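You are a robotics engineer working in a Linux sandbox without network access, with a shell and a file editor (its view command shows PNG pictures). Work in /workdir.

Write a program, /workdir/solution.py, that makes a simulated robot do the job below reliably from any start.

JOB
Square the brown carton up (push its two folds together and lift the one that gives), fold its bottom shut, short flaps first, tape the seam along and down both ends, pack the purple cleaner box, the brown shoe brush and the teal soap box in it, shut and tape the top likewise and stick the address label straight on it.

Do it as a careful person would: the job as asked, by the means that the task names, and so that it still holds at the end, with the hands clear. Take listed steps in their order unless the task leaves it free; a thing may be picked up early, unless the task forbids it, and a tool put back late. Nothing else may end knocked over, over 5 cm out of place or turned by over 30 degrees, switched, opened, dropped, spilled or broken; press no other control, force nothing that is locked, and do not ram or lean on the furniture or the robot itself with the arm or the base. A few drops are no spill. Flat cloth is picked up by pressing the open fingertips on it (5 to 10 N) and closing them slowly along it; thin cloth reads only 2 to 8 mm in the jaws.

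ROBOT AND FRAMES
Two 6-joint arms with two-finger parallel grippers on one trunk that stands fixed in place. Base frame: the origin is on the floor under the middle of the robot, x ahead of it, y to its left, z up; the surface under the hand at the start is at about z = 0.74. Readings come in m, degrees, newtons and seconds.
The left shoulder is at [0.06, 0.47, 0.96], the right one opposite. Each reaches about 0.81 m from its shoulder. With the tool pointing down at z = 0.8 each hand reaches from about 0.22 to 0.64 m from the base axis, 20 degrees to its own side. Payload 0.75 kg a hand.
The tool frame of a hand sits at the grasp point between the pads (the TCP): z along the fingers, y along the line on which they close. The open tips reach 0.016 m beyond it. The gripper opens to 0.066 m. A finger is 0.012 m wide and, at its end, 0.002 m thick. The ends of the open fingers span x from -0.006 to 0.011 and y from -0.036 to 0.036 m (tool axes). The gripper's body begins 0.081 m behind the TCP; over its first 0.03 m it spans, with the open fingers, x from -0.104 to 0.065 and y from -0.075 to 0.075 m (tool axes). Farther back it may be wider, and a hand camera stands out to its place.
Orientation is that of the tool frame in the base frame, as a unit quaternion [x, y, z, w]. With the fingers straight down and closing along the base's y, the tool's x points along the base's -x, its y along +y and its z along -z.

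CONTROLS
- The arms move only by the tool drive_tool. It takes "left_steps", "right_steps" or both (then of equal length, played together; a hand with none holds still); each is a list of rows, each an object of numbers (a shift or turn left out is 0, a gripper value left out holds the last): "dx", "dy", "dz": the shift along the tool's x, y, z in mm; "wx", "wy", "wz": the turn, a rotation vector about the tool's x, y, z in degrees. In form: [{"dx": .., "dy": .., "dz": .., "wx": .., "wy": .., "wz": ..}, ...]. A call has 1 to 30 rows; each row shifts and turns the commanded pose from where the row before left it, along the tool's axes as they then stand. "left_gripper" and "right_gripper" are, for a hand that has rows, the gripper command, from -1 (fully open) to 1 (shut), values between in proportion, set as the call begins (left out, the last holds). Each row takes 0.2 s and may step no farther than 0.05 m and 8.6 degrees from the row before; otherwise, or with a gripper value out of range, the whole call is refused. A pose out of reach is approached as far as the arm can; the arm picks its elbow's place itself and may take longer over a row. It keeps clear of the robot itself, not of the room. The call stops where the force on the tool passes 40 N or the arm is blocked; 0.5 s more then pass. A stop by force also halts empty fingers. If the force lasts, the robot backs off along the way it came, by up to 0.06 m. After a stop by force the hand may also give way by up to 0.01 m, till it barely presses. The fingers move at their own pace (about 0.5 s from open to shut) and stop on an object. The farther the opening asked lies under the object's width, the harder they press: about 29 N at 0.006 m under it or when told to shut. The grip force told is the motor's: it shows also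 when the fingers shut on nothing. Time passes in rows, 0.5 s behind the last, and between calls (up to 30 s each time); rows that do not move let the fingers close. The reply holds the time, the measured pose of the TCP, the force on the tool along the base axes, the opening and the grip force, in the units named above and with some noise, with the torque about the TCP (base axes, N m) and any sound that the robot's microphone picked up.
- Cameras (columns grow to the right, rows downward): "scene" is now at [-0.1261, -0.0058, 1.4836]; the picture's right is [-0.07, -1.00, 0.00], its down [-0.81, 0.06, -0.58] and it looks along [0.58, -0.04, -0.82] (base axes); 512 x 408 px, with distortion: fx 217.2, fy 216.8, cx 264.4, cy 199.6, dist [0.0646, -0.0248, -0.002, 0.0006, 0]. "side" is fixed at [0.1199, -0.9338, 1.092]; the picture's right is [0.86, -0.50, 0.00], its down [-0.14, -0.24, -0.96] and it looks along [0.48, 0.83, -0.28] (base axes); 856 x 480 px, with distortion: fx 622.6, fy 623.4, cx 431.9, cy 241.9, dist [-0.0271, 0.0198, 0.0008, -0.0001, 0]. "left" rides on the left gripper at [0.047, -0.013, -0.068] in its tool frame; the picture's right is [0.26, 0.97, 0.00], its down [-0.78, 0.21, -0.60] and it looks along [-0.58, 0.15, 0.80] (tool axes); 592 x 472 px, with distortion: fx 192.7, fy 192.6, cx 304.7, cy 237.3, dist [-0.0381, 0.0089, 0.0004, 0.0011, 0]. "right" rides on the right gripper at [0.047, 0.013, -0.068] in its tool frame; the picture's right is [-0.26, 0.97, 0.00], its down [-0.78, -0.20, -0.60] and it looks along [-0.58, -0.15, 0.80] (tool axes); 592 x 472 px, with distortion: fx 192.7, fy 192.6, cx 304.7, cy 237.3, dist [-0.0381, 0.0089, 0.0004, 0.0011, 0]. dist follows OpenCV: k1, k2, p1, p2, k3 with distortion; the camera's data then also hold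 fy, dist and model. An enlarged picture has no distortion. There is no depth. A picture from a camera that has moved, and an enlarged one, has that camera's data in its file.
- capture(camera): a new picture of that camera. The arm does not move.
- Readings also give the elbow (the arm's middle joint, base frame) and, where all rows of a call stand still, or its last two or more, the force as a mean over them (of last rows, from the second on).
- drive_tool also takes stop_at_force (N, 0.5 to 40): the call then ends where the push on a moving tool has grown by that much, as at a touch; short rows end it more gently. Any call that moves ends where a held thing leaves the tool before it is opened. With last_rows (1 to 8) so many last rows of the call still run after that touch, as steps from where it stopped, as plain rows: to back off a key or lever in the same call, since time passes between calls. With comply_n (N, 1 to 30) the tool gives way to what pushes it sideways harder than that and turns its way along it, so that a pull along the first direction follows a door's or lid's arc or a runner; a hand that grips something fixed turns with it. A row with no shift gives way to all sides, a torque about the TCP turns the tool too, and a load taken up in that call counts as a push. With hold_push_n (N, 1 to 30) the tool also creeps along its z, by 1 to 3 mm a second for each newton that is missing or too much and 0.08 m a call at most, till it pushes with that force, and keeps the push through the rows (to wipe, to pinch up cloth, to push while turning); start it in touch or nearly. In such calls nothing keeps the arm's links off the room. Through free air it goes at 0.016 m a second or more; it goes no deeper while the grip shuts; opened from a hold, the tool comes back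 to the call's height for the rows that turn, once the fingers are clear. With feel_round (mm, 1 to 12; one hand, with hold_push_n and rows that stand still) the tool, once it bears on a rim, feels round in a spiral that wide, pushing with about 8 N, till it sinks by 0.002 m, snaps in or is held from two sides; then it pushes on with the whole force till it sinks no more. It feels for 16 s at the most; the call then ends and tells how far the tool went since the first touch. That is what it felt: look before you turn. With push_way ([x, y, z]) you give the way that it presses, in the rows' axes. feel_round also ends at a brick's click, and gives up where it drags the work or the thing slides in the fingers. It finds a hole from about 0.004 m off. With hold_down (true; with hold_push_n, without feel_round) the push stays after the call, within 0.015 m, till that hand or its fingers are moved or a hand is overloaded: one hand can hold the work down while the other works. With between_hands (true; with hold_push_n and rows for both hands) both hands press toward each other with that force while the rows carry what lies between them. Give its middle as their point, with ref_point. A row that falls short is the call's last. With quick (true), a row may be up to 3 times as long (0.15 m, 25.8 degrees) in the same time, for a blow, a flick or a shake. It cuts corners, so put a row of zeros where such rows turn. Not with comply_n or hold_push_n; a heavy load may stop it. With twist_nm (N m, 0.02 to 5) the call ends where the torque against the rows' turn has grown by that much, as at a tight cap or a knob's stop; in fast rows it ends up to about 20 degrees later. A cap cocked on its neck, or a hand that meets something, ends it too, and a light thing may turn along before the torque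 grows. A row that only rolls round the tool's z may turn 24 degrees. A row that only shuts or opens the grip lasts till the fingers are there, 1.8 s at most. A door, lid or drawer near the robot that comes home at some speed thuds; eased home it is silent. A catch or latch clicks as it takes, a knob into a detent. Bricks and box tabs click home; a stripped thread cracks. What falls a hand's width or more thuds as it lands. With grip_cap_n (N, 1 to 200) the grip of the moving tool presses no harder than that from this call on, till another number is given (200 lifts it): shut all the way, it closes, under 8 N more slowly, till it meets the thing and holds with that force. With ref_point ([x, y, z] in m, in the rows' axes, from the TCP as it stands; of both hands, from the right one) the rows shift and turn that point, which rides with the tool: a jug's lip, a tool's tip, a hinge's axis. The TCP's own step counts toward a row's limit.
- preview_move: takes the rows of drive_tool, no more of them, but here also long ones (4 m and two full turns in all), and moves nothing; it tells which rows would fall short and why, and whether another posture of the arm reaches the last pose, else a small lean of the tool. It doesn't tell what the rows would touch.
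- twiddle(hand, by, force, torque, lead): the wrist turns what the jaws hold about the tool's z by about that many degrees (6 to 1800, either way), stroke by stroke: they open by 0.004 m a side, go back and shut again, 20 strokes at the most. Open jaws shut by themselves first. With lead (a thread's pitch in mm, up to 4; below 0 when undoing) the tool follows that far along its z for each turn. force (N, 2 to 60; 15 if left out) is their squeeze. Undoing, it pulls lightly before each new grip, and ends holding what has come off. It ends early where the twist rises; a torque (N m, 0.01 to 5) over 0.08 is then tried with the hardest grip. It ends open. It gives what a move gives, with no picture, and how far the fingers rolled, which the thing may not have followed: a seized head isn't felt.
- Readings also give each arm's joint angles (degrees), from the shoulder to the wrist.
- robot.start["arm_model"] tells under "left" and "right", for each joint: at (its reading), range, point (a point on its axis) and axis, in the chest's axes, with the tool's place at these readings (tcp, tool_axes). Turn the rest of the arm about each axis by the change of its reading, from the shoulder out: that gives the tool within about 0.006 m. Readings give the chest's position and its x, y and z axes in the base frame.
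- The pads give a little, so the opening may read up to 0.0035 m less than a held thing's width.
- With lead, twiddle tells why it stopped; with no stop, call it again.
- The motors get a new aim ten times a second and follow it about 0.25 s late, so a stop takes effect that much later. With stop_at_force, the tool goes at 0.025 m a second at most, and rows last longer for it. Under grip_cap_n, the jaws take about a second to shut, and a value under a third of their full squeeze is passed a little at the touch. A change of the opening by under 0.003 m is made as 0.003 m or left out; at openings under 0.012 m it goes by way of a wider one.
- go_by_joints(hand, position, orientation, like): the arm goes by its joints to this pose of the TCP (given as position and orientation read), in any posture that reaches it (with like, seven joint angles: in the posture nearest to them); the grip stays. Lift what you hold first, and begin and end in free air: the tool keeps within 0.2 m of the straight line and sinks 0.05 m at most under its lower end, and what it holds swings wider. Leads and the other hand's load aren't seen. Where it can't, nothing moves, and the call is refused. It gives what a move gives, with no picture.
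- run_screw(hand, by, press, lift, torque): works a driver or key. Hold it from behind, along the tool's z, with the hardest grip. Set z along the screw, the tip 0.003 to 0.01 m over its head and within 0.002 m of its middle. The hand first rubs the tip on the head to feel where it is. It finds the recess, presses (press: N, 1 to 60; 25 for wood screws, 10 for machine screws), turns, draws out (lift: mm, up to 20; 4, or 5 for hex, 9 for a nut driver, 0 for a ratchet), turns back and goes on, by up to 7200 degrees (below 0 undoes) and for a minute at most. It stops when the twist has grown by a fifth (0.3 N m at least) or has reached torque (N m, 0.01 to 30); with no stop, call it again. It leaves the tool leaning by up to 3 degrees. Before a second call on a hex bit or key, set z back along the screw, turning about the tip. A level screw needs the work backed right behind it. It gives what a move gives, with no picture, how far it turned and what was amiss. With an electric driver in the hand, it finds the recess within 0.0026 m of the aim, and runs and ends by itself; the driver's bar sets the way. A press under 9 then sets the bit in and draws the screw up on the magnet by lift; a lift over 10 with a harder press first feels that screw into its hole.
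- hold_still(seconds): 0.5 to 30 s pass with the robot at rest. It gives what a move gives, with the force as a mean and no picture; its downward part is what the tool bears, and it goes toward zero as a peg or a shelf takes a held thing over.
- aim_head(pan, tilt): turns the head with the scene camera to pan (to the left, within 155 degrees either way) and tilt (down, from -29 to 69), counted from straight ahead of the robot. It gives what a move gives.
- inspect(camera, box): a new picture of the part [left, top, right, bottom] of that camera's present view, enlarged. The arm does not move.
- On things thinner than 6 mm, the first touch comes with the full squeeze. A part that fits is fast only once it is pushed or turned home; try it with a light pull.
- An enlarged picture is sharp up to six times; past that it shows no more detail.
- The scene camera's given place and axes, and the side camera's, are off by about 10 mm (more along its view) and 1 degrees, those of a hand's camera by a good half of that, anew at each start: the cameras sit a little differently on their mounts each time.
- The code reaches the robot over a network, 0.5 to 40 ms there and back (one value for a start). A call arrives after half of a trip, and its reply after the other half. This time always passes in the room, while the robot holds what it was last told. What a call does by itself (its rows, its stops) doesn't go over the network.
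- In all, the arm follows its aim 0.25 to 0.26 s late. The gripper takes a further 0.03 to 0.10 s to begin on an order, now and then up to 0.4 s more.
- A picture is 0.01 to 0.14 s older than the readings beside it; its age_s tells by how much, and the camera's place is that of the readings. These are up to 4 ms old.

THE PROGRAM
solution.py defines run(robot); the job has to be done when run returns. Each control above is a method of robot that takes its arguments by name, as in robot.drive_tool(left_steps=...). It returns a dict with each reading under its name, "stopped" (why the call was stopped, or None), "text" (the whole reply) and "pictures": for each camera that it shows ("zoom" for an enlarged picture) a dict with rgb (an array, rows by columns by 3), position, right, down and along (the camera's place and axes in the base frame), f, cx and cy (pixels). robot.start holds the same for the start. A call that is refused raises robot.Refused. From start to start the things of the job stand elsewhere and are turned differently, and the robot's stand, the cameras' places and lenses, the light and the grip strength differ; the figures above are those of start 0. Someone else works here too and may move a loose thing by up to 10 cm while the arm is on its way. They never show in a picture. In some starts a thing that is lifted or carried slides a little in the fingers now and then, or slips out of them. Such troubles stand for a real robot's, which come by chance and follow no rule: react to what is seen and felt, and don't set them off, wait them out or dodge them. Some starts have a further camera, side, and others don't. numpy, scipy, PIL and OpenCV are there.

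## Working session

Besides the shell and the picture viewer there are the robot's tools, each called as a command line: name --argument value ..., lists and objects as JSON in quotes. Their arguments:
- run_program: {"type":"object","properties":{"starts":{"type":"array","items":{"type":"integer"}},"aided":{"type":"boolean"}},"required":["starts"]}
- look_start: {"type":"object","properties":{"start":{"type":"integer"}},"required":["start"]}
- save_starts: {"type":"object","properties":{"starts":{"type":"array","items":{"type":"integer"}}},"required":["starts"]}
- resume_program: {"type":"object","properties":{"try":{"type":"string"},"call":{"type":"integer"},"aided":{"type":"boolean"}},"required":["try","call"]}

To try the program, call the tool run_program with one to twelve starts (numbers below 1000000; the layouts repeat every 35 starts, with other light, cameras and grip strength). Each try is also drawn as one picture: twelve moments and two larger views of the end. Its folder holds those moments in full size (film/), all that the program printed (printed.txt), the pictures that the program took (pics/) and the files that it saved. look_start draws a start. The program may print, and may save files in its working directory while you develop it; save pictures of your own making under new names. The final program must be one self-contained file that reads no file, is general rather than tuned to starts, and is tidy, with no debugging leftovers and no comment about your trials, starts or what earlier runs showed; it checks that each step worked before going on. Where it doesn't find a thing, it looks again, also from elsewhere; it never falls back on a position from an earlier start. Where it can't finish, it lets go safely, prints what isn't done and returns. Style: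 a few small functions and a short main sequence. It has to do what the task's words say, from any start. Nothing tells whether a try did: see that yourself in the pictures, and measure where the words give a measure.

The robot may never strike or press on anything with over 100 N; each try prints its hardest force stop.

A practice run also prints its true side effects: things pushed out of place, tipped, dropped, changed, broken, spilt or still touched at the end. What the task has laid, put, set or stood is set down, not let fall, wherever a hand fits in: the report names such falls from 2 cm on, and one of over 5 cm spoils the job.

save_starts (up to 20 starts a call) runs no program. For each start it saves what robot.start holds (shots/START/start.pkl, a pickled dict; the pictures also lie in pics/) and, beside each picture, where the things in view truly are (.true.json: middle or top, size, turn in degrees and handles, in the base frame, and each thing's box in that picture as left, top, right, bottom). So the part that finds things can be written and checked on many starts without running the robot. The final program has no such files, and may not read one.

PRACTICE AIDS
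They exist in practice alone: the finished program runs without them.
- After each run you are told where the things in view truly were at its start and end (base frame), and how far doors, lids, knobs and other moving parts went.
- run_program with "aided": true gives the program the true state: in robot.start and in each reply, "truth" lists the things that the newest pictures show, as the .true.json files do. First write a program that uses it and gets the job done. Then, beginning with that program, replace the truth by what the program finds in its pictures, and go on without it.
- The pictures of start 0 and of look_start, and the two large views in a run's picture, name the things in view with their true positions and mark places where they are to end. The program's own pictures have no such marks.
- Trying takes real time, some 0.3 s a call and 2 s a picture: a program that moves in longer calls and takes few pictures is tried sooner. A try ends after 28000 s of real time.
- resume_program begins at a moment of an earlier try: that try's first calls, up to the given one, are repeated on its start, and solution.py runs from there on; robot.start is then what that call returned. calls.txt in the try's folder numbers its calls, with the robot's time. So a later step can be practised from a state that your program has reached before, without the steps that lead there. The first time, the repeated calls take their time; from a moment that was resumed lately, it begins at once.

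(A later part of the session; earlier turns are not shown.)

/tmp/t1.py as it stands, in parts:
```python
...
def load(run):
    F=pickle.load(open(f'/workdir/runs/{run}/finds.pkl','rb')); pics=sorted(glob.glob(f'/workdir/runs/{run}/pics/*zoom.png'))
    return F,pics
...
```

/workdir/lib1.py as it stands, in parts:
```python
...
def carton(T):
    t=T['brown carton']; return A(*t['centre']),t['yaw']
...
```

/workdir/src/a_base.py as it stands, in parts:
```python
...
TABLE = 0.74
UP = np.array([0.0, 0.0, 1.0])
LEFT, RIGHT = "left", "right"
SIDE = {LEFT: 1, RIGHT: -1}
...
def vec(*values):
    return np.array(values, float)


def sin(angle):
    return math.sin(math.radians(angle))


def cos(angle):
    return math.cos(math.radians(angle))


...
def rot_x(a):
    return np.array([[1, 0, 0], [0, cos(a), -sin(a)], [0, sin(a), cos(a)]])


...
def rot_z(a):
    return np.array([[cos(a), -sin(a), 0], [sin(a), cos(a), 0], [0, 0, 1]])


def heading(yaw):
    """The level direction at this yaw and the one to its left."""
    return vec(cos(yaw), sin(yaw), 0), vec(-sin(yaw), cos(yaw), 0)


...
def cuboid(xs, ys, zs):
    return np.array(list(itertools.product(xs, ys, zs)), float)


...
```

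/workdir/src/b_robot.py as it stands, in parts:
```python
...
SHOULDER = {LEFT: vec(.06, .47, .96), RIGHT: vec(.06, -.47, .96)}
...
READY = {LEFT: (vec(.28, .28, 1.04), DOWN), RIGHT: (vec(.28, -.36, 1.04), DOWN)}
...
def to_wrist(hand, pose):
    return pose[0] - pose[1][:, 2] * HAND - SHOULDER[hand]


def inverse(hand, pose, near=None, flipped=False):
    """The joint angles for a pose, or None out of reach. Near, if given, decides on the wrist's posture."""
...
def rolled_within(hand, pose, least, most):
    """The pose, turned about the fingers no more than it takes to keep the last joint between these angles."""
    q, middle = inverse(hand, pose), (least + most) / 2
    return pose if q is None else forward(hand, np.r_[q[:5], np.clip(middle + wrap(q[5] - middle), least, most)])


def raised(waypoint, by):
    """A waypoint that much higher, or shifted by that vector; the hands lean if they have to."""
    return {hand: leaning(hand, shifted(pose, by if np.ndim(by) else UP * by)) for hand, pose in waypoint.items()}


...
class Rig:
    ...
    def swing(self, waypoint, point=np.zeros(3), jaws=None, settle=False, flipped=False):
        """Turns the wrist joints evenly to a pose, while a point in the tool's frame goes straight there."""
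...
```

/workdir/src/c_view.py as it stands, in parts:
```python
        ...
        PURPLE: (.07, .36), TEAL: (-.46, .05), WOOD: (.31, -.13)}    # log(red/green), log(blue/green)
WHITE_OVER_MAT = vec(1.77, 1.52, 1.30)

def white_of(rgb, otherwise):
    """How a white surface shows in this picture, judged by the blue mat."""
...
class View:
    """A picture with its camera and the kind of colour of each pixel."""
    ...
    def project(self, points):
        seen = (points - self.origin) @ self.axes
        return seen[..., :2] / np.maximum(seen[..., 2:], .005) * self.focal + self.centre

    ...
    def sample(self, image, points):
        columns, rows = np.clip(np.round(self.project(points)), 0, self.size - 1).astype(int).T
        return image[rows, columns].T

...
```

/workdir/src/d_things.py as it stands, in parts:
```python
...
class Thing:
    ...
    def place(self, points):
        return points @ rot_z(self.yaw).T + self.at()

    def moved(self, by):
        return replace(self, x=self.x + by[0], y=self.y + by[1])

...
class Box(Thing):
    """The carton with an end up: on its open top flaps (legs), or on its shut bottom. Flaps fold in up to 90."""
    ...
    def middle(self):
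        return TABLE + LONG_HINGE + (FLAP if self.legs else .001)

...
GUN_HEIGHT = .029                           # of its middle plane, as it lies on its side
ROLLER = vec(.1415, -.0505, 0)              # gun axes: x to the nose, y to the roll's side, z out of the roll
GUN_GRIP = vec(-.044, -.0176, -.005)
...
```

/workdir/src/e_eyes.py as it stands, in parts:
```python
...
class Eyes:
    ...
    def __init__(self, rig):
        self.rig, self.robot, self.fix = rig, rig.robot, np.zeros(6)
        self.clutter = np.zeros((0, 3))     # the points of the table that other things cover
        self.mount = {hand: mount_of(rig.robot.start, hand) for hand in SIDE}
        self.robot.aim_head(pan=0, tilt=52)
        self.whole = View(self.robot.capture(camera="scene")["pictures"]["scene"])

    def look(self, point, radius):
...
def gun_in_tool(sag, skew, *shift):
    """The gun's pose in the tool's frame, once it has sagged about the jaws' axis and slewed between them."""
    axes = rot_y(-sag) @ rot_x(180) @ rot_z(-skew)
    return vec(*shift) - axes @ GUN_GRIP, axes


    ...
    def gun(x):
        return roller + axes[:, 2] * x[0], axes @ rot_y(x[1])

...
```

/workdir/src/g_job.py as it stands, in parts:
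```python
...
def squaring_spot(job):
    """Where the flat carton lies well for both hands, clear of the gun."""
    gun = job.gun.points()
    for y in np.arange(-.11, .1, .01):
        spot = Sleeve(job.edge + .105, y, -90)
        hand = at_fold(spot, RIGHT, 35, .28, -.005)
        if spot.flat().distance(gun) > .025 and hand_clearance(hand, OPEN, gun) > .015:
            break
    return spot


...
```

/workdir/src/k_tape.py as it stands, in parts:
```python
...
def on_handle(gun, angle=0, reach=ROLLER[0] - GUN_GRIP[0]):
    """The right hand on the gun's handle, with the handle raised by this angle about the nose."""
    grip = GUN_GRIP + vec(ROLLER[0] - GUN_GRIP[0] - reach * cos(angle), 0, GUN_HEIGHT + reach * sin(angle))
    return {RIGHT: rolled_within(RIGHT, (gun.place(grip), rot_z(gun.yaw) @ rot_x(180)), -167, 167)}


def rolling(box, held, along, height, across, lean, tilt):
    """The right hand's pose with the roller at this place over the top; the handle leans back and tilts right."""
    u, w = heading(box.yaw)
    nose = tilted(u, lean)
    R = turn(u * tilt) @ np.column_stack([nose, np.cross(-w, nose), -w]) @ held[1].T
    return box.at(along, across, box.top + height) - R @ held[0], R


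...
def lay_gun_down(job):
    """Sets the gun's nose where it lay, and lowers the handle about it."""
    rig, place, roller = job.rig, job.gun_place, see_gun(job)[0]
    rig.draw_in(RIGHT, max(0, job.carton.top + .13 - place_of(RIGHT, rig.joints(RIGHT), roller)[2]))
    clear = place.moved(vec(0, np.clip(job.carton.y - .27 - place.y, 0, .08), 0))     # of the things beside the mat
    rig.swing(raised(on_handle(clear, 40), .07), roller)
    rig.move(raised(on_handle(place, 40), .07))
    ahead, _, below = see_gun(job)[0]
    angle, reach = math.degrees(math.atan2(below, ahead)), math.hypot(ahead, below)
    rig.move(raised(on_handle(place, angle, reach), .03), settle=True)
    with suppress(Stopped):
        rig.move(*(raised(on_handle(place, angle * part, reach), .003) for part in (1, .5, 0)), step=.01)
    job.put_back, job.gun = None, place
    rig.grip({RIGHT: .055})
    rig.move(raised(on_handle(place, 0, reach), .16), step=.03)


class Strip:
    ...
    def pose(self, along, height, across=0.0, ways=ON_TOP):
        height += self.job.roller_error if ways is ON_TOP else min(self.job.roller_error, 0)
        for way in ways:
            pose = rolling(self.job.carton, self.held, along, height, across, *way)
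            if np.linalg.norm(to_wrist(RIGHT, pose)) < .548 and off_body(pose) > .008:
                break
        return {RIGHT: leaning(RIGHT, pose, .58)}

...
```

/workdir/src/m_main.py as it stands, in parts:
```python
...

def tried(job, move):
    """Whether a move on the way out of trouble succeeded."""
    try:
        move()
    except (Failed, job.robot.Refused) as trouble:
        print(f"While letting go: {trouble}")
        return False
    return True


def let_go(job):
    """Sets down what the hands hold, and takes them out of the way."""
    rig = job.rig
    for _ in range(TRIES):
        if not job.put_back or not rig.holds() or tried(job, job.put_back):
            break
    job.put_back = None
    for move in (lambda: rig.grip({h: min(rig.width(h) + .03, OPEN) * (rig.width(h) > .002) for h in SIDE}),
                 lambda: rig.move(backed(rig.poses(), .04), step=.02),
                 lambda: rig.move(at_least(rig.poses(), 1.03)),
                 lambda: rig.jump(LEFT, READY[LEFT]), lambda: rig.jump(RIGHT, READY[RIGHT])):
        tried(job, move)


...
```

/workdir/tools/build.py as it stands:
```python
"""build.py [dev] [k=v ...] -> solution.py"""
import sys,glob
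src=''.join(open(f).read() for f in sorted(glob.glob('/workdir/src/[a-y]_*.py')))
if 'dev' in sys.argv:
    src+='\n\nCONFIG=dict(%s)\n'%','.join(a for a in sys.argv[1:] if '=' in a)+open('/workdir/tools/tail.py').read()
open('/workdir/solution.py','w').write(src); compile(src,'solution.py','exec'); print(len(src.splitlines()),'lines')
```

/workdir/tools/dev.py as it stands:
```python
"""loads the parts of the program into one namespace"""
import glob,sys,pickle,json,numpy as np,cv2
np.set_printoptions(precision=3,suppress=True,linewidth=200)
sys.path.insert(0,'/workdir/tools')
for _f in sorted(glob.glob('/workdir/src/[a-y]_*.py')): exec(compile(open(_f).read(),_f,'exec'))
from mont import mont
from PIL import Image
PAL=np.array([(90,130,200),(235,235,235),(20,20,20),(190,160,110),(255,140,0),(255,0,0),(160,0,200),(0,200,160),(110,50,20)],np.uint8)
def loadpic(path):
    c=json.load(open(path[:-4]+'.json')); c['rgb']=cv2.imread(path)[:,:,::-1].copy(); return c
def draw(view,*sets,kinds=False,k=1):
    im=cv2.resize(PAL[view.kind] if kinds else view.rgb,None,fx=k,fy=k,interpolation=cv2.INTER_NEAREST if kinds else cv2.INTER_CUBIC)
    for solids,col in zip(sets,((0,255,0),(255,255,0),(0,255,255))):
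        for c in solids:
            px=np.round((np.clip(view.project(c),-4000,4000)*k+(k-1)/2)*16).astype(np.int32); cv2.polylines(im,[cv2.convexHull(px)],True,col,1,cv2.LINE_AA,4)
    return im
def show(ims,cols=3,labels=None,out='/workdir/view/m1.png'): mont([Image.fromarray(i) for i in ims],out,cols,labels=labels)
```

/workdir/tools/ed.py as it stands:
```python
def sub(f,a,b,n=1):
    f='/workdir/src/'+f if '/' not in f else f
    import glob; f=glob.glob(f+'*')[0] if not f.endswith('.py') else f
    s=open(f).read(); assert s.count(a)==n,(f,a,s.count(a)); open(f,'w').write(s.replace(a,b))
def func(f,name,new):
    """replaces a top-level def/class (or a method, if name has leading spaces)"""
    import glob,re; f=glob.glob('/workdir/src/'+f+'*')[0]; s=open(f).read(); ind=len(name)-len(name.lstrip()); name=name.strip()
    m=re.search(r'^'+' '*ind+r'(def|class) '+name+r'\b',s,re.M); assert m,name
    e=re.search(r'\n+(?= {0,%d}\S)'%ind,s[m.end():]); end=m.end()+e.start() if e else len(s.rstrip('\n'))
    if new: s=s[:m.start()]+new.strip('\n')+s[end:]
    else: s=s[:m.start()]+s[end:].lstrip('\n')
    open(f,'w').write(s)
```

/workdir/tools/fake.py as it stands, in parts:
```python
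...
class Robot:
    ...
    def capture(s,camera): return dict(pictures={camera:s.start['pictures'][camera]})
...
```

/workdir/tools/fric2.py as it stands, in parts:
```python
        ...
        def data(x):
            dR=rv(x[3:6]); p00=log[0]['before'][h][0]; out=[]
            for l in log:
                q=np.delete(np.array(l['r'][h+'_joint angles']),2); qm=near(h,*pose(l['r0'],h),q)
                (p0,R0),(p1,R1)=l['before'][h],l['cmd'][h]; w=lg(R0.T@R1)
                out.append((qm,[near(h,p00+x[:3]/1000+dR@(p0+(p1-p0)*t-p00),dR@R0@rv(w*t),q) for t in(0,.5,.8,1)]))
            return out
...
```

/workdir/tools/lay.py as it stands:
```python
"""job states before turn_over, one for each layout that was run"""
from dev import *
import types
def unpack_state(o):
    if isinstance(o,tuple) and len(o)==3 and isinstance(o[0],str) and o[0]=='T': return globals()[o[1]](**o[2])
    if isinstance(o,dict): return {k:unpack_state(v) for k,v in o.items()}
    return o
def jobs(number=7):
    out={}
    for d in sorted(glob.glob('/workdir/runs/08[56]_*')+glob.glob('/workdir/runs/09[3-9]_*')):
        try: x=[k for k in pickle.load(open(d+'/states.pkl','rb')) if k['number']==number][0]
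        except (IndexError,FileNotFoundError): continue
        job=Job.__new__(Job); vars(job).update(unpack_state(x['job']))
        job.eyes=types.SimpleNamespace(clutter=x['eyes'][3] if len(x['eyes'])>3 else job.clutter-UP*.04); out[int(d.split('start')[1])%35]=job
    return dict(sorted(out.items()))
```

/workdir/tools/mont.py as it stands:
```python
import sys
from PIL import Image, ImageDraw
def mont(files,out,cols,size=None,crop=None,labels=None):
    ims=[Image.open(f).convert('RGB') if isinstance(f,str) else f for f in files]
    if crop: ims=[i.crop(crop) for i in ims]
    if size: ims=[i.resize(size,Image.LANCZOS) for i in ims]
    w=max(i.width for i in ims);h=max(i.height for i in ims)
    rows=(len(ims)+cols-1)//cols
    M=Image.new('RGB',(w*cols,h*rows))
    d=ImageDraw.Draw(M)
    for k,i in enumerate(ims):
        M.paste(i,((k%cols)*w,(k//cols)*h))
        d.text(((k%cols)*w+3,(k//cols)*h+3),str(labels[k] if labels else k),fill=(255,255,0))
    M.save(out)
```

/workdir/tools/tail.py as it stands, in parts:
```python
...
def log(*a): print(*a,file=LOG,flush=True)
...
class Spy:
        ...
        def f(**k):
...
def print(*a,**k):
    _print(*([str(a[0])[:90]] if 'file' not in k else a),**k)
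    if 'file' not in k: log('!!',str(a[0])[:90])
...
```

View /workdir/view/m1.png

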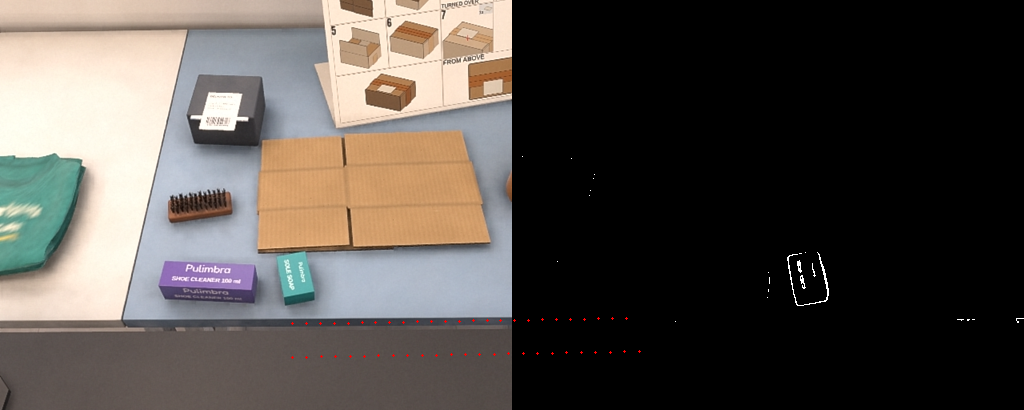

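```bash
cd /workdir/tools; cat > /tmp/white.py <<'E'
from dev import *
import json
from PIL import Image
seen={}
for p in sorted(glob.glob('/workdir/runs/*/pics/000_scene.png')+glob.glob('/workdir/shots/*/pics/*scene.png')+glob.glob('/workdir/shots/*/*scene.png')):
    s=int(re.search(r'(?:start|shots/)(\d+)',p).group(1)); seen[s]=p
print(len(seen))
out=[]
for s,p in sorted(seen.items()):
    j=json.load(open(p[:-4]+'.json')); j['rgb']=np.array(Image.open(p).convert('RGB'))
    v=View(j)
    px=v.sample(cv2.blur(v.rgb,(3,3)),cuboid(np.arange(.3,.7,.01),np.arange(-.42,.22,.01),(TABLE,))).T.astype(float)+1
    px=px[px[:,2]>60]
    bl=np.log(px[:,2]/px[:,0]); ok=(px[:,2]>px[:,1])&(px[:,1]>px[:,0]*.97)
    m=np.median(px[ok&(bl>np.percentile(bl[ok],30))],0)
    out.append((m[2]/m[0],m[2]/m[1],m[1]/m[0],m[2],s,*np.round(v.white/WHITE_OVER_MAT-m)))
out.sort()
for o in out[:10]+out[-5:]: print(np.round(o,2))
o=np.array(out); print(o.min(0)[:4],o.max(0)[:4],o.mean(0)[:4],o.std(0)[:4])
pickle.dump(seen,open('/tmp/seen.pkl','wb'))
E
PYTHONPATH=.:$PYTHONPATH python /tmp/white.py; grep -n "white" ../src/*.py | cut -c1-160; python - <<'E'
import pickle,glob
for d in sorted(glob.glob('/workdir/runs/09[3-9]_*')+glob.glob('/workdir/runs/10*')):
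    try: f=pickle.load(open(d+'/finds.pkl','rb'))
    except Exception: continue
    if f and (f[0][4]==220).all(): print(d)
E
```

```text
132
[   1.14    1.08    1.06  136.   2140.      5.     19.     33.  ]
[   1.18    1.11    1.07  124.   1037.     19.     33.     45.  ]
[   1.22    1.11    1.09  129.   1027.     18.     29.     40.  ]
[   1.22    1.14    1.07  133.   2064.     -1.     -1.     -1.  ]
[   1.23    1.09    1.12  162.   2108.     -4.     -5.     -5.  ]
[  1.23   1.1    1.11 129.     7.    -3.    -3.    -3.  ]
[  1.23   1.09   1.13 133.    31.    -6.    -7.    -8.  ]
[  1.23   1.09   1.13 106.    13.    38.    48.    63.  ]
[   1.23    1.1     1.12  143.   2126.     -3.     -4.     -4.  ]
[   1.24    1.12    1.11  115.   2044.     -3.     -5.     -5.  ]
[   1.47    1.2     1.23  103.   2159.      2.      0.      0.  ]
[  1.47   1.2    1.23 137.    26.    -3.    -6.    -9.  ]
[  1.49   1.19   1.25 124.    25.     2.     1.     1.  ]
[  1.52   1.2    1.26 155.    14.    -7.   -18.   -28.  ]
[   1.52    1.24    1.23  154.   1004.     -5.    -10.    -14.  ]
[  1.143   1.079   1.059 100.   ] [  1.525   1.248   1.265 175.   ] [  1.345   1.151   1.168 132.133] [ 0.072  0.033  0.037 15.345]
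../src/c_view.py:11:def white_of(rgb, otherwise):
../src/c_view.py:12:    """How a white surface shows in this picture, judged by the blue mat."""
../src/c_view.py:27:    def __init__(self, picture, white=vec(220, 220, 220)):
../src/c_view.py:37:        self.white = white_of(self.rgb, white)
../src/c_view.py:38:        colour = (cv2.GaussianBlur(self.rgb.astype(np.float32), (0, 0), .9) + 2) / self.white
../src/e_eyes.py:101:        view = View(reply["pictures"]["zoom"], whole.white).corrected(self.fix)
../src/e_eyes.py:107:        view, (p, R) = View(self.robot.capture(camera=hand)["pictures"][hand], self.whole.white), self.rig.pose(hand)
/workdir/runs/093_start24
/workdir/runs/094_start24
/workdir/runs/095_start24
/workdir/runs/096_start24
/workdir/runs/103_start2126
/workdir/runs/105_start2126
/workdir/runs/105_start2147
/workdir/runs/108_start2140
/workdir/runs/108_start2147
```

```bash
cd /workdir/tools; cat > /tmp/white2.py <<'E'
from dev import *
import json
from PIL import Image
seen=pickle.load(open('/tmp/seen.pkl','rb'))
def load(p):
    j=json.load(open(p[:-4]+'.json')); j['rgb']=np.array(Image.open(p).convert('RGB')); return j
def cast(v):
    pts=cuboid(np.arange(.3,.7,.01),np.arange(-.42,.22,.01),(TABLE,))
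    pr=v.project(pts); pts=pts[((pr>0)&(pr<v.size)).all(1)]
    px=v.sample(cv2.blur(v.rgb,(3,3)),pts).T.astype(float)+1
    r,g,b=px.T; ok=(b>70)&(b>g*1.01)&(g>r*.98)&(g<r*1.4)&(b<g*1.35)
    if ok.sum()<5: return None,0,len(pts)
    return np.median(px[ok],0),ok.sum(),len(pts)
out=[]
for s,p in sorted(seen.items()):
    row=[s]
    for c in('scene','left','right'):
        m,n,k=cast(View(load(p.replace('scene',c))))
        row+=[np.nan,np.nan,n] if m is None else [m[2]/m[0],m[2],n]
    out.append(row)
o=np.array(out); print(np.nanmin(o,0).round(2),np.nanmax(o,0).round(2),sep='\n')
for k in(4,7): d=np.log(o[:,k]/o[:,1]); print(np.nanmin(d).round(3),np.nanmax(d).round(3),np.nanstd(d).round(3)); print(o[np.argsort(o[:,k])[:4]].round(2))
E
PYTHONPATH=.:$PYTHONPATH python /tmp/white2.py
```

```text
[  0.     1.13  99.   747.     1.12 100.     0.     1.13 131.   422.  ]
[2169.      1.52  170.   1532.      1.51  186.   1160.      1.53  221.   1132.  ]
-0.158 0.157 0.057
[[2122.      1.32  129.   1033.      1.12  176.5    34.      1.32  192.    464.  ]
 [1024.      1.29  147.   1084.      1.18  142.    869.      1.28  155.    867.  ]
 [2126.      1.22  140.   1082.      1.19  143.    432.      1.23  153.    929.  ]
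 [1021.      1.38  106.    937.      1.2   102.    616.      1.28  176.    815.  ]]
-0.169 0.21 0.051
[[1030.      1.22  116.   1022.      1.25  114.    421.      1.13  131.   1052.  ]
 [2140.      1.13  132.    917.      1.24  100.    302.      1.17  158.    781.  ]
 [1031.      1.25  144.   1061.      1.33  134.    728.      1.19  192.    422.  ]
 [1023.      1.29  170.   1169.      1.34  145.    584.      1.2   191.    894.  ]]
```

```bash
cd /workdir/tools; cat > /tmp/ed1.py <<'E'
from ed import *
func('c_','white_of','''def white_of(rgb, before):
    """How a white surface shows in this picture, judged by the blue mat and by how it showed before."""
    colours = cv2.blur(rgb, (5, 5)).reshape(-1, 3)
    r, g, b = (colours * (before.mean() / before)).T
    blue = (b > r * 1.17) & (b > g * 1.03) & (g > r * 1.06) & (g < r * 1.45) & (b > 85)
    return np.median(colours[blue], 0) * WHITE_OVER_MAT if blue.mean() > .03 else before


def first_white(picture, otherwise=GREY):
    """How a white surface shows in a camera with any colour cast, judged by what is bluish on the table's middle."""
    view, points = View(picture), cuboid(np.arange(.3, .7, .01), np.arange(-.42, .22, .01), (TABLE,))
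    in_view = (np.abs(view.project(points) / view.size - .5) < .5).all(1)
    r, g, b = colours = view.sample(view.rgb, points[in_view]).astype(float)
    bluish = (b > 70) & (b > g * 1.01) & (b < g * 1.35) & (g > r * .98) & (g < r * 1.4)
    return np.median(colours[:, bluish], 1) * WHITE_OVER_MAT if bluish.sum() > 150 else otherwise
''')
sub('c_','WHITE_OVER_MAT = vec(1.77, 1.52, 1.30)','WHITE_OVER_MAT, GREY = vec(1.77, 1.52, 1.30), vec(220, 220, 220)')
sub('c_','white=vec(220, 220, 220)):','white=GREY):')
sub('e_','''        self.whole = View(self.robot.capture(camera="scene")["pictures"]["scene"])
''','''        picture = self.robot.capture(camera="scene")["pictures"]["scene"]
        self.whole = View(picture, first_white(picture))
        self.white = {hand: first_white(rig.robot.start["pictures"][hand], self.whole.white) for hand in SIDE}
''')
sub('e_','["pictures"][hand], self.whole.white), self.rig.pose(hand)','["pictures"][hand], self.white[hand]), self.rig.pose(hand)')
E
PYTHONPATH=.:$PYTHONPATH python /tmp/ed1.py; cat > /tmp/white3.py <<'E'
from dev import *
import json
from PIL import Image
def load(p):
    j=json.load(open(p[:-4]+'.json')); j['rgb']=np.array(Image.open(p).convert('RGB')); return j
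def old(rgb, otherwise):
    r, g, b = cv2.blur(rgb, (5, 5)).reshape(-1, 3).T.astype(float)
    blue = (b > r * 1.17) & (b > g * 1.03) & (g > r * 1.06) & (g < r * 1.45) & (b > 85)
    if blue.mean() < .03: return otherwise
    return np.median(np.stack([r, g, b], 1)[blue], 0) * WHITE_OVER_MAT
for d in sorted(glob.glob('/workdir/runs/108_*'))+['/workdir/runs/105_start2126']:
    p=load(d+'/pics/002_scene.png'); w0=old(View(p).rgb,GREY); w1=View(p,first_white(p)).white
    s=f'{d[-4:]} {w0.round()} {w1.round()}'
    for c in('zoom','left','right'):
        wc=w1 if c=='zoom' else first_white(load(d+f'/pics/000_{c}.png'),w1)
        D=[];nf=0
        for q in sorted(glob.glob(d+f'/pics/*{c}.png'))[1::3 if c=='zoom' else 1]:
            rgb=np.array(Image.open(q).convert('RGB'))[::2,::2]; a,b=old(rgb,w0),white_of(rgb,wc); nf+=b is wc
            D.append((np.log(a[2]/a[0])-np.log(b[2]/b[0]),np.log(a.mean()/b.mean())))
        D=np.array(D); s+=f' | {c} {len(D)} fb{nf} {np.abs(D).max(0).round(2)}'
    print(s)
E
PYTHONPATH=.:$PYTHONPATH python /tmp/white3.py
```

```text
2138 [186. 185. 179.] [184. 185. 178.] | zoom 43 fb1 [0.01 0.01] | left 3 fb1 [0.01 0.01] | right 38 fb22 [0.06 0.26]Traceback (most recent call last):
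  File "/tmp/white3.py", line 20, in <module>
    D=np.array(D); s+=f' | {c} {len(D)} fb{nf} {np.abs(D).max(0).round(2)}'
                                                ~~~~~~~~~~~~~^^^
    return umr_maximum(a, axis, None, out, keepdims, initial, where)
ValueError: zero-size array to reduction operation maximum which has no identity
```

```bash
cd /workdir; grep -n "!!" runs/108_start2142/log.txt | cut -c1-200; n=$(grep -n '!! seal_bottom' runs/108_start2142/log.txt | head -1 | cut -d: -f1); sed -n $((n-8)),$((n+22))p runs/108_start2142/log.txt | cut -c1-170; echo; n=$(grep -n '!! seal_top: the right arm' runs/108_start2147/log.txt | head -1 | cut -d: -f1); sed -n $((n-8)),$((n+12))p runs/108_start2147/log.txt | cut -c1-170
```

```text
295:!! seal_bottom: the right arm does not reach
299:!! While letting go: the right arm does not reach
303:!! While letting go: the right arm does not reach
307:!! While letting go: the right arm does not reach
311:!! While letting go: the right arm does not reach
315:!! While letting go: the right arm does not reach
319:!! While letting go: the right arm does not reach
406:!! pack: there is no room for the hand round the soap box
 299  410.0 near_end:10          d4  R[ 0 -1 -1] w22 F15 heard: rip 
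D near h-16 sag37 a0 e-1 w22 d9 R > R
 300  411.9 tear_off:2           d7  R[-2  2 -3] w22 F11 heard: snap 
     gun cap17 sag42 skew-1 roller[0.156 0.03  0.123] 
 302  416.6 tear_off:4           d19 R[ 2 -3 -4] w22 F15 
     gun cap18 sag44 skew-0 roller[0.151 0.032 0.128] 
 304  418.0 lay_gun_down:3       d3  R[ 3 -3 -5] w22 F18 
 305  422.7 lay_gun_down:5       d20 R[ 0 -4 -4] w22 F13 
!! seal_bottom: the right arm does not reach
     gun cap19 sag51 skew-1 roller[0.135 0.028 0.146] 
 307  427.0 lay_gun_down:3       d17 R[ 2 -3 -2] w22 F12 
 308  429.1 lay_gun_down:5       d7  R[-1 -4 -6] w22 F14 
!! While letting go: the right arm does not reach
     gun cap20 sag51 skew-2 roller[0.136 0.027 0.146] 
 310  433.5 lay_gun_down:3       d17 R[ 2 -4 -4] w22 F15 
 311  435.5 lay_gun_down:5       d7  R[ 0 -4 -5] w22 F13 
!! While letting go: the right arm does not reach
     gun cap21 sag52 skew-1 roller[0.134 0.029 0.145] 
 313  439.9 lay_gun_down:3       d17 R[ 2 -3 -2] w22 F10 
 314  441.8 lay_gun_down:5       d7  R[-2 -6 -3] w22 F12 
!! While letting go: the right arm does not reach
     gun cap22 sag52 skew-2 roller[0.134 0.027 0.146] 
 316  446.2 lay_gun_down:3       d17 R[ 4 -3 -4] w22 F8 
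 317  448.2 lay_gun_down:5       d7  R[-2 -5 -3] w22 F14 
!! While letting go: the right arm does not reach
     gun cap23 sag52 skew-2 roller[0.134 0.027 0.145] 
 319  452.5 lay_gun_down:3       d17 R[ 2 -3 -4] w22 F12 
 320  454.5 lay_gun_down:5       d7  R[-2 -5 -3] w22 F14 
!! While letting go: the right arm does not reach
     gun cap24 sag52 skew-2 roller[0.135 0.027 0.146] 
 322  458.8 lay_gun_down:3       d17 R[ 2 -3 -4] w22 F13 

 620  841.7 shove:9              d9  L[ 0  0 -3] w66 F16 R[-10   0   0] w20 F12 
 621  843.2 shove:11             d6  R[11  2 -8] w20 F12 out of reach, approached as far as the arm can: row 5 (row 5: the arm would meet the robot's body; short by 0.003
 622  845.4 hold_down:5          d8  L[ 6 -6 17] w66 F18 
 623  846.7 shove:11             d4  R[-6 -2 -5] w19 F8 
     find pic129 shove:12 carton (0.370 -0.046 -2) 0.5s
 625  848.8 shove:4              d3  R[ 1 -2 -3] w22 F15 
     gun cap40 sag-6 skew-10 roller[ 0.21  -0.005 -0.036] 
     line pic130 [-148  -49   -8] -18 > [-149  -51   -7] -18 None
!! seal_top: the right arm does not reach
     gun cap41 sag-5 skew-10 roller[ 0.209 -0.003 -0.034] 
 629  852.7 lay_gun_down:3       d11 R[-10  -3  -8] w18 F9 heard: snap 
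 630  859.3 lay_gun_down:5       d30 R[-13 -39  40] w18 F15 
 631  862.4 lay_gun_down:5       d13 R[ -6   4 -22] w18 F18 
 632  863.6 lay_gun_down:6       d3  R[ -5   4 -23] w18 F12 
     gun cap42 sag40 skew-3 roller[0.174 0.027 0.103] 
 634  865.1 lay_gun_down:9       d3  R[ -3   4 -16] w18 F15 
 635  865.9 lay_gun_down:9       d1  R[ -4   0 -10] w18 F13 
 636  866.7 lay_gun_down:9       d1  R[ 0 -1  2] w18 F14 
 637  870.4 lay_gun_down:11      d16 R[5 0 3] w18 F4 
 638  871.7 lay_gun_down:13      d3  R[4 0 2] w55 F5 
 639  873.7 lay_gun_down:14      d7  R[ 2 -2  6] w55 F8 
```

```bash
cd /workdir/tools; cat > /tmp/g.py <<'E'
from lay import *
def st(d,n):
    x=[k for k in pickle.load(open(d+'/states.pkl','rb')) if k['number']==n][0]; return unpack_state(x['job'])
j=st('/workdir/runs/108_start2142',7); place=j['gun_place']; print(place.x,place.y,place.yaw,j['carton'].y)
clear = place.moved(vec(0, np.clip(j['carton'].y - .27 - place.y, 0, .08), 0))
for w in (on_handle(place),raised(on_handle(place),.15),raised(on_handle(clear,40),.07),raised(on_handle(place,40),.07),raised(on_handle(place,40),.03),on_handle(place,40)):
    print(inverse(RIGHT,w[RIGHT]).round(),np.linalg.norm(to_wrist(RIGHT,w[RIGHT])).round(3))
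d=pickle.load(open('/workdir/runs/108_start2142/data.pkl','rb')); print(type(d),len(d)); print(d[303] if isinstance(d,list) else d.keys())
E
PYTHONPATH=.:$PYTHONPATH python /tmp/g.py | cut -c1-900; sed -i 's/D=np.array(D); s+=/D=np.array(D+[(0,0)]); s+=/' /tmp/white3.py; PYTHONPATH=.:$PYTHONPATH python /tmp/white3.py
```

```text
0.4193262933887559 -0.41910010489557226 11.8125 -0.060999999999999985
[  4.  21. 127.  -0.  32. 167.] 0.321
[  4.  -0. 119.  -0.  61. 167.] 0.356
[  17.    7.  102.   -0.   71. -167.] 0.426
[  5.   4. 106.  -0.  70. 167.] 0.412
[  5.   7. 110.  -0.  63. 167.] 0.395
[  5.  10. 113.  -0.  57. 167.] 0.384
<class 'tuple'> 13
2138 [186. 185. 179.] [184. 185. 178.] | zoom 44 fb1 [0.01 0.01] | left 4 fb1 [0.01 0.01] | right 39 fb22 [0.06 0.26]
2140 [220. 220. 220.] [168. 150. 139.] | zoom 25 fb0 [0.22 0.25] | left 1 fb0 [0 0] | right 3 fb0 [0.03 0.06]
2141 [186. 181. 179.] [186. 179. 178.] | zoom 43 fb1 [0.01 0.02] | left 4 fb1 [0.07 0.01] | right 37 fb27 [0.01 0.21]
2142 [170. 176. 177.] [170. 176. 178.] | zoom 32 fb1 [0.01 0.01] | left 3 fb0 [0.13 0.28] | right 25 fb12 [0.06 0.29]
2144 [147. 146. 147.] [147. 146. 147.] | zoom 44 fb0 [0.01 0.  ] | left 4 fb1 [0.03 0.12] | right 39 fb26 [0.07 0.37]
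2145 [159. 161. 153.] [159. 161. 152.] | zoom 46 fb2 [0.01 0.02] | left 4 fb1 [0.01 0.22] | right 40 fb26 [0.02 0.26]
2147 [220. 220. 220.] [181. 167. 165.] | zoom 59 fb0 [0.01 0.04] | left 4 fb0 [0.02 0.01] | right 58 fb31 [0.04 0.08]
2149 [140. 146. 146.] [140. 146. 147.] | zoom 46 fb3 [0.01 0.01] | left 4 fb1 [0.01 0.23] | right 40 fb23 [0.05 0.5 ]
2150 [170. 166. 162.] [170. 166. 161.] | zoom 44 fb0 [0.01 0.03] | left 4 fb1 [0.08 0.18] | right 39 fb18 [0.05 0.3 ]
2165 [179. 167. 162.] [177. 167. 161.] | zoom 45 fb1 [0.01 0.02] | left 4 fb1 [0.09 0.05] | right 39 fb29 [0.01 0.09]
2166 [152. 155. 153.] [152. 155. 153.] | zoom 56 fb1 [0.01 0.01] | left 4 fb0 [0. 0.] | right 52 fb32 [0.05 0.48]
2168 [181. 181. 172.] [179. 179. 170.] | zoom 46 fb1 [0.01 0.03] | left 4 fb1 [0.11 0.21] | right 41 fb28 [0.03 0.25]
2126 [220. 220. 220.] [191. 182. 170.] | zoom 44 fb0 [0.01 0.04] | left 4 fb1 [0.19 0.22] | right 41 fb23 [0.16 0.26]Traceback (most recent call last):
  File "/tmp/g.py", line 8, in <module>
    d=pickle.load(open('/workdir/runs/108_start2142/data.pkl','rb')); print(type(d),len(d)); print(d[303] if isinstance(d,list) else d.keys())
                                                                                                                                     ^^^^^^
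AttributeError: 'tuple' object has no attribute 'keys'
```

```bash
cd /workdir/tools; cat > /tmp/g.py <<'E'
from lay import *
def ideal(gun,angle,up=0):
    reach=ROLLER[0] - GUN_GRIP[0]
    grip = GUN_GRIP + vec(ROLLER[0] - GUN_GRIP[0] - reach * cos(angle), 0, GUN_HEIGHT + reach * sin(angle))
    return inverse(RIGHT,(gun.place(grip)+UP*up, rot_z(gun.yaw) @ rot_x(180)))[5]%360
seen={}
for d in sorted(glob.glob('/workdir/runs/09[3-9]_*')+glob.glob('/workdir/runs/10*')+glob.glob('/workdir/runs/08[56]_*')):
    try: x=[k for k in pickle.load(open(d+'/states.pkl','rb')) if k['number']==7][0]
    except Exception: continue
    j=unpack_state(x['job']); g=j.get('gun_place') or j['gun']; seen[int(d.split('start')[1])%35]=(g,j['carton'].y)
rows=[]
for k,(g,y) in seen.items():
    c=g.moved(vec(0, np.clip(y - .27 - g.y, 0, .08), 0))
    rows.append((round(ideal(g,0)),round(ideal(g,40)),round(ideal(c,40)),k,round(g.x,2),round(g.y,2),round(g.yaw)))
for r in sorted(rows): print(*map(float,r),end=' | ')
box=Box(.355,-.06,-20); held=gun_in_tool(40,0,0,0,.006); held=held[0]+held[1]@ROLLER,held[1]
print(inverse(RIGHT,rolling(box,held,.06,.13,0,0,0)).round(), inverse(RIGHT,rolling(box,held,-.11,.04,0,70,0)).round(), inverse(RIGHT,READY[RIGHT]).round())
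E
PYTHONPATH=.:$PYTHONPATH python /tmp/g.py | sed 's/\.0 / /g'
```

```text
139 143 153 14 0.47 -0.58 20 | 149 152 161 6 0.57 -0.49 24 | 149 152 163 0 0.47 -0.58 10 | 149 152 164 30 0.43 -0.58 9 | 149 152 164 34 0.44 -0.51 19 | 150 154 165 16 0.44 -0.57 10 | 151 154 165 19 0.44 -0.57 10 | 151 154 165 23 0.48 -0.51 19 | 152 155 164 22 0.53 -0.63 5 | 152 155 164 32 0.5 -0.59 8 | 153 155 165 28 0.5 -0.57 10 | 154 157 168 9 0.45 -0.52 14 | 155 158 167 26 0.51 -0.46 21 | 155 158 169 20 0.45 -0.54 10 | 156 158 169 31 0.49 -0.58 5 | 156 159 171 25 0.43 -0.53 10 | 157 160 172 10 0.44 -0.52 11 | 158 161 172 29 0.47 -0.49 15 | 158 161 173 33 0.44 -0.52 10 | 161 164 176 3 0.44 -0.53 4 | 165 167 178 12 0.49 -0.48 10 | 166 168 178 24 0.5 -0.47 11 | 168 169 179 4 0.53 -0.52 2 | 169 170 180 17 0.49 -0.43 14 | 171 172 184 13 0.44 -0.48 4 | 172 172 183 2 0.49 -0.4 15 | 173 173 186 7 0.42 -0.42 12 | 174 174 179 8 0.5 -0.4 12 | 175 176 178 1 0.42 -0.38 16 | 176 176 188 18 0.43 -0.46 3 | 179 179 191 21 0.44 -0.45 1 | 186 185 188 27 0.48 -0.38 4 | 188 187 191 11 0.46 -0.4 1 | 190 189 194 15 0.43 -0.39 0 | 203 201 206 5 0.42 -0.37 -8 | [ 35.  14.  52.  27.  71. -33.] [108.  19.  97. -84.  72.  40.] [ 27. -21. 115.   0.  86.  27.]
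```

```bash
cd /workdir/tools; cat > /tmp/ed2.py <<'E'
from ed import *
func('k_','on_handle','''def on_handle(gun, angle=0, reach=ROLLER[0] - GUN_GRIP[0], aside=0.0):
    """The right hand on the gun's handle, with the handle raised by this angle about the nose."""
    grip = GUN_GRIP + vec(ROLLER[0] - GUN_GRIP[0] - reach * cos(angle), 0, GUN_HEIGHT + reach * sin(angle))
    outward = (gun.place(GUN_GRIP) - SHOULDER[RIGHT]) @ heading(gun.yaw)[1] < 0
    rolls = (-60, 167) if outward else (-167, 60)       # the wrist is near one of its ends, and stays at that one
    return {RIGHT: rolled_within(RIGHT, (gun.place(grip) + vec(0, aside, 0), rot_z(gun.yaw) @ rot_x(180)), *rolls)}
''')
sub('k_','''    clear = place.moved(vec(0, np.clip(job.carton.y - .27 - place.y, 0, .08), 0))     # of the things beside the mat
    rig.swing(raised(on_handle(clear, 40), .07), roller)
''','''    aside = np.clip(job.carton.y - .27 - place.y, 0, .08)       # clear of the things beside the mat
    rig.swing(raised(on_handle(place, 40, aside=aside), .07), roller)
''')
sub('k_','outward = (','to_the_left = (')
sub('k_','''if outward else (-167, 60)       # the wrist is near one of its ends, and stays at that one''','''if to_the_left else (-167, 60)   # the wrist is near one of its ends, and keeps to that one''')
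sub('g_','gun = job.gun.points()','gun = (job.gun or job.gun_place).points()')
sub('e_','''        self.white = {hand: first_white(rig.robot.start["pictures"][hand], self.whole.white) for hand in SIDE}
''','''        casts = {hand: first_white(rig.robot.start["pictures"][hand], self.whole.white) for hand in SIDE}
        self.white = {hand: cast * self.whole.white.mean() / cast.mean() for hand, cast in casts.items()}
''')
sub('m_','''    except (Failed, job.robot.Refused) as trouble:
        print(f"While''','''    except Exception as trouble:
        print(f"While''')
sub('m_','''        except (Failed, job.robot.Refused) as trouble:
            print(f"{step''','''        except Exception as trouble:        # whatever it is, the hands are not to be left in the work
            print(f"{step''')
E
PYTHONPATH=.:$PYTHONPATH python /tmp/ed2.py; grep -n "def heading" -A4 ../src/a_base.py; sed -n 134,185p tail.py; grep -n "Refused\|except" tail.py build.py; cat > /tmp/g.py <<'E'
from lay import *
seen={}
for d in sorted(glob.glob('/workdir/runs/09[3-9]_*')+glob.glob('/workdir/runs/10*')+glob.glob('/workdir/runs/08[56]_*')):
    try: x=[k for k in pickle.load(open(d+'/states.pkl','rb')) if k['number']==7][0]
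    except Exception: continue
    j=unpack_state(x['job']); g=j.get('gun_place') or j['gun']; seen[int(d.split('start')[1])%35]=(g,j['carton'].y)
for k,(g,y) in sorted(seen.items()):
    a=np.clip(y - .27 - g.y, 0, .08)
    print(k,[int(inverse(RIGHT,w[RIGHT])[5]) for w in (raised(on_handle(g),.15),on_handle(g),raised(on_handle(g,40),.1),raised(on_handle(g,40,aside=a),.07))],end=' ')
E
PYTHONPATH=.:$PYTHONPATH python /tmp/g.py
```

```text
78:def heading(yaw):
79-    """The level direction at this yaw and the one to its left."""
80-    return vec(cos(yaw), sin(yaw), 0), vec(-sin(yaw), cos(yaw), 0)
81-
82-
    if 'file' not in k: log('!!',str(a[0])[:90])
_near=Strip.near_end; JOLT=[]
def dev_near(self):
    if CONFIG.get('jolt') and not self.job.carton.legs and not JOLT and int(SPY[0].start['right_position'][0]*1e4)%4==0:
        JOLT.append(1); raise Failed('JOLT')
    _near(self)
Strip.near_end=dev_near
TRIES=CONFIG.get('tries',2); _attempt=attempt; STATES=[]
def checkpoint(job,number,name):
        spy=job.robot; spy.job=job; log(f"== {number} {name} after call {spy.n} t={spy.last['time_s']} real {time.time()-spy.t0:.0f}")
        STATES.append(dict(number=number,n=spy.n,pics=spy.pics,t=spy.last['time_s'],pos=spy.last['left_position']+spy.last['right_position'],job=pack_state({k:v for k,v in vars(job).items() if k not in('robot','rig','eyes','put_back')}),
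                           arms={h:dict(vars(x)) for h,x in job.rig.arms.items()},eyes=(job.eyes.fix,job.eyes.mount,dict(vars(job.eyes.whole)) if not STATES else None,job.eyes.clutter)))
        pickle.dump(STATES,open('states.pkl','wb'))
def attempt(job,step,*a):
    spy=job.robot; number=next((i for i,s in enumerate(STEPS) if s[1:]==(step,*a)),None)
    if number is not None:
        checkpoint(job,number,step.__name__)
        if number==2: log('fix',job.eyes.fix*vec(1e3,1e3,1e3,1,1,1),*[x.offset for x in job.rig.arms.values()],job.eyes.mount[RIGHT][0],'edge',job.edge)
        if number>CONFIG.get('to',99): raise GaveUp
    return _attempt(job,step,*a)
_run=run
if os.path.exists('/workdir/tools/exp.py') and CONFIG.get('exp'): exec(open('/workdir/tools/exp.py').read())
def run(robot):
    spy=Spy(robot); s=robot.start; SPY.append(spy)
    try:
        if s['time_s']==0: return globals()[CONFIG['exp']](Job(spy)) if CONFIG.get('exp') else _run(spy)
        pos=s['left_position']+s['right_position']
        S=[(np.abs(np.subtract(x['pos'],pos)).max()+abs(x['t']-s['time_s'])*1e-4,f,x,X[0]) for f in glob.glob(f"/workdir/runs/{CONFIG.get('src',0):03d}_*/states.pkl") for X in [pickle.load(open(f,'rb'))] for x in X]
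        d,f,x,first=min(S,key=lambda k:k[0]); log('state from',f,x['number'],d); spy.n=x['n']
        job=Job.__new__(Job); job.robot=spy; job.rig=Rig(spy); job.put_back=job.lifted=None; job.bare=dict.fromkeys(STRIP,0); job.passes=0; job.roller_error=0.; vars(job).update(unpack_state(x['job'])); job.gun_place=getattr(job,'gun_place',job.gun)
        for h,a in job.rig.arms.items(): vars(a).update(x['arms'][h])
        e=job.eyes=Eyes.__new__(Eyes); e.rig,e.robot,e.fix,e.mount=job.rig,spy,*x['eyes'][:2]; e.clutter=x['eyes'][3] if len(x['eyes'])>3 else job.clutter-UP*.04; e.whole=View.__new__(View); vars(e.whole).update(first['eyes'][2])
        spy.job=job
        if CONFIG.get('exp'): return globals()[CONFIG['exp']](job)
        for number,(_,step,*a) in enumerate(STEPS):
            if number>=x['number']: attempt(job,step,*a)
        let_go(job)
    except GaveUp: pass
    except Exception: log(traceback.format_exc()); _print(traceback.format_exc()[-600:])
    finally:
        if spy.job and spy.job.carton: spy.job.eyes.look(spy.job.carton.at(z=.83),.2); log('END',spy.n,spy.last['time_s'],carton_text(spy.T)); log(*[f"\n    {n}: { {k:v for k,v in t.items() if k not in('box','name')} }" for n,t in spy.T.items() if 'now' not in t])
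tail.py:31:    def __init__(s,robot): s.r=robot; s.start=robot.start; s.Refused=robot.Refused; s.n=0; s.T={}; s.job=None; s.last=robot.start; s.pics=-1; s.hp=0; s.t0=time.time()
tail.py:34:        except s.Refused as e: log('   REFUSED',name,caller(),e); raise
tail.py:57:    except Failed: log(f'     FIND FAILED pic{spy.pics}',guess,'|',carton_text(spy.T)); raise
tail.py:171:    except GaveUp: pass
tail.py:172:    except Exception: log(traceback.format_exc()); _print(traceback.format_exc()[-600:])
0 [149, 149, 152, 162] 1 [167, 167, 167, 167] 2 [167, 167, 167, 167] 3 [161, 161, 163, 167] 4 [167, 167, 167, 167] 5 [-156, -156, -159, -154] 6 [149, 149, 151, 160] 7 [167, 167, 167, 167] 8 [167, 167, 167, 167] 9 [153, 153, 156, 167] 10 [157, 157, 159, 167] 11 [-167, -167, -167, -167] 12 [165, 165, 166, 167] 13 [167, 167, 167, 167] 14 [138, 138, 142, 152] 15 [-167, -167, -167, -165] 16 [150, 150, 153, 165] 17 [167, 167, 167, 167] 18 [167, 167, 167, 167] 19 [150, 150, 153, 165] 20 [154, 154, 157, 167] 21 [167, 167, 167, 167] 22 [152, 152, 154, 163] 23 [151, 151, 153, 164] 24 [166, 166, 167, 167] 25 [155, 155, 158, 167] 26 [155, 155, 157, 167] 27 [-167, -167, -167, -167] 28 [152, 152, 155, 165] 29 [158, 158, 160, 167] 30 [149, 149, 152, 164] 31 [156, 156, 158, 167] 32 [152, 152, 154, 164] 33 [158, 158, 160, 167] 34 [148, 148, 152, 164] 
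```

```bash
cd /workdir/tools; sed -n 131,134p tail.py; python - <<'E'
p='/workdir/tools/tail.py'; s=open(p).read()
s=s.replace("vars(e.whole).update(first['eyes'][2])\n","vars(e.whole).update(first['eyes'][2]); e.white=dict.fromkeys(SIDE,e.whole.white)\n")
s=s.replace("    if 'file' not in k: log('!!',str(a[0])[:90])\n","    if 'file' not in k: log('!!',str(a[0])[:90])\n    import sys\n    e=sys.exc_info()[1]\n    if e is not None and not isinstance(e,(Failed,GaveUp)): log('!! UNEXPECTED',traceback.format_exc()[-700:])\n")
open(p,'w').write(s)
E
python build.py >/dev/null; python lint.py; python build.py dev tries=6
```

```text
_print=print
def print(*a,**k):
    _print(*([str(a[0])[:90]] if 'file' not in k else a),**k)
    if 'file' not in k: log('!!',str(a[0])[:90])
unused ['run']
undefined []
local tried {'job'}
2315 lines
```

```bash
cd /workdir/tools; sed -i 's/def tried(job, move):/def tried(move):/; s/tried(job, job.put_back)/tried(job.put_back)/; s/tried(job, move)/tried(move)/' ../src/m_main.py; grep -n "tried" ../src/*.py tail.py; python build.py >/dev/null; python lint.py; python build.py dev tries=6
```

```text
../src/m_main.py:8:def tried(move):
../src/m_main.py:22:        if not job.put_back or not rig.holds() or tried(job.put_back):
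../src/m_main.py:29:        tried(move)
unused ['run']
undefined []
2315 lines
```

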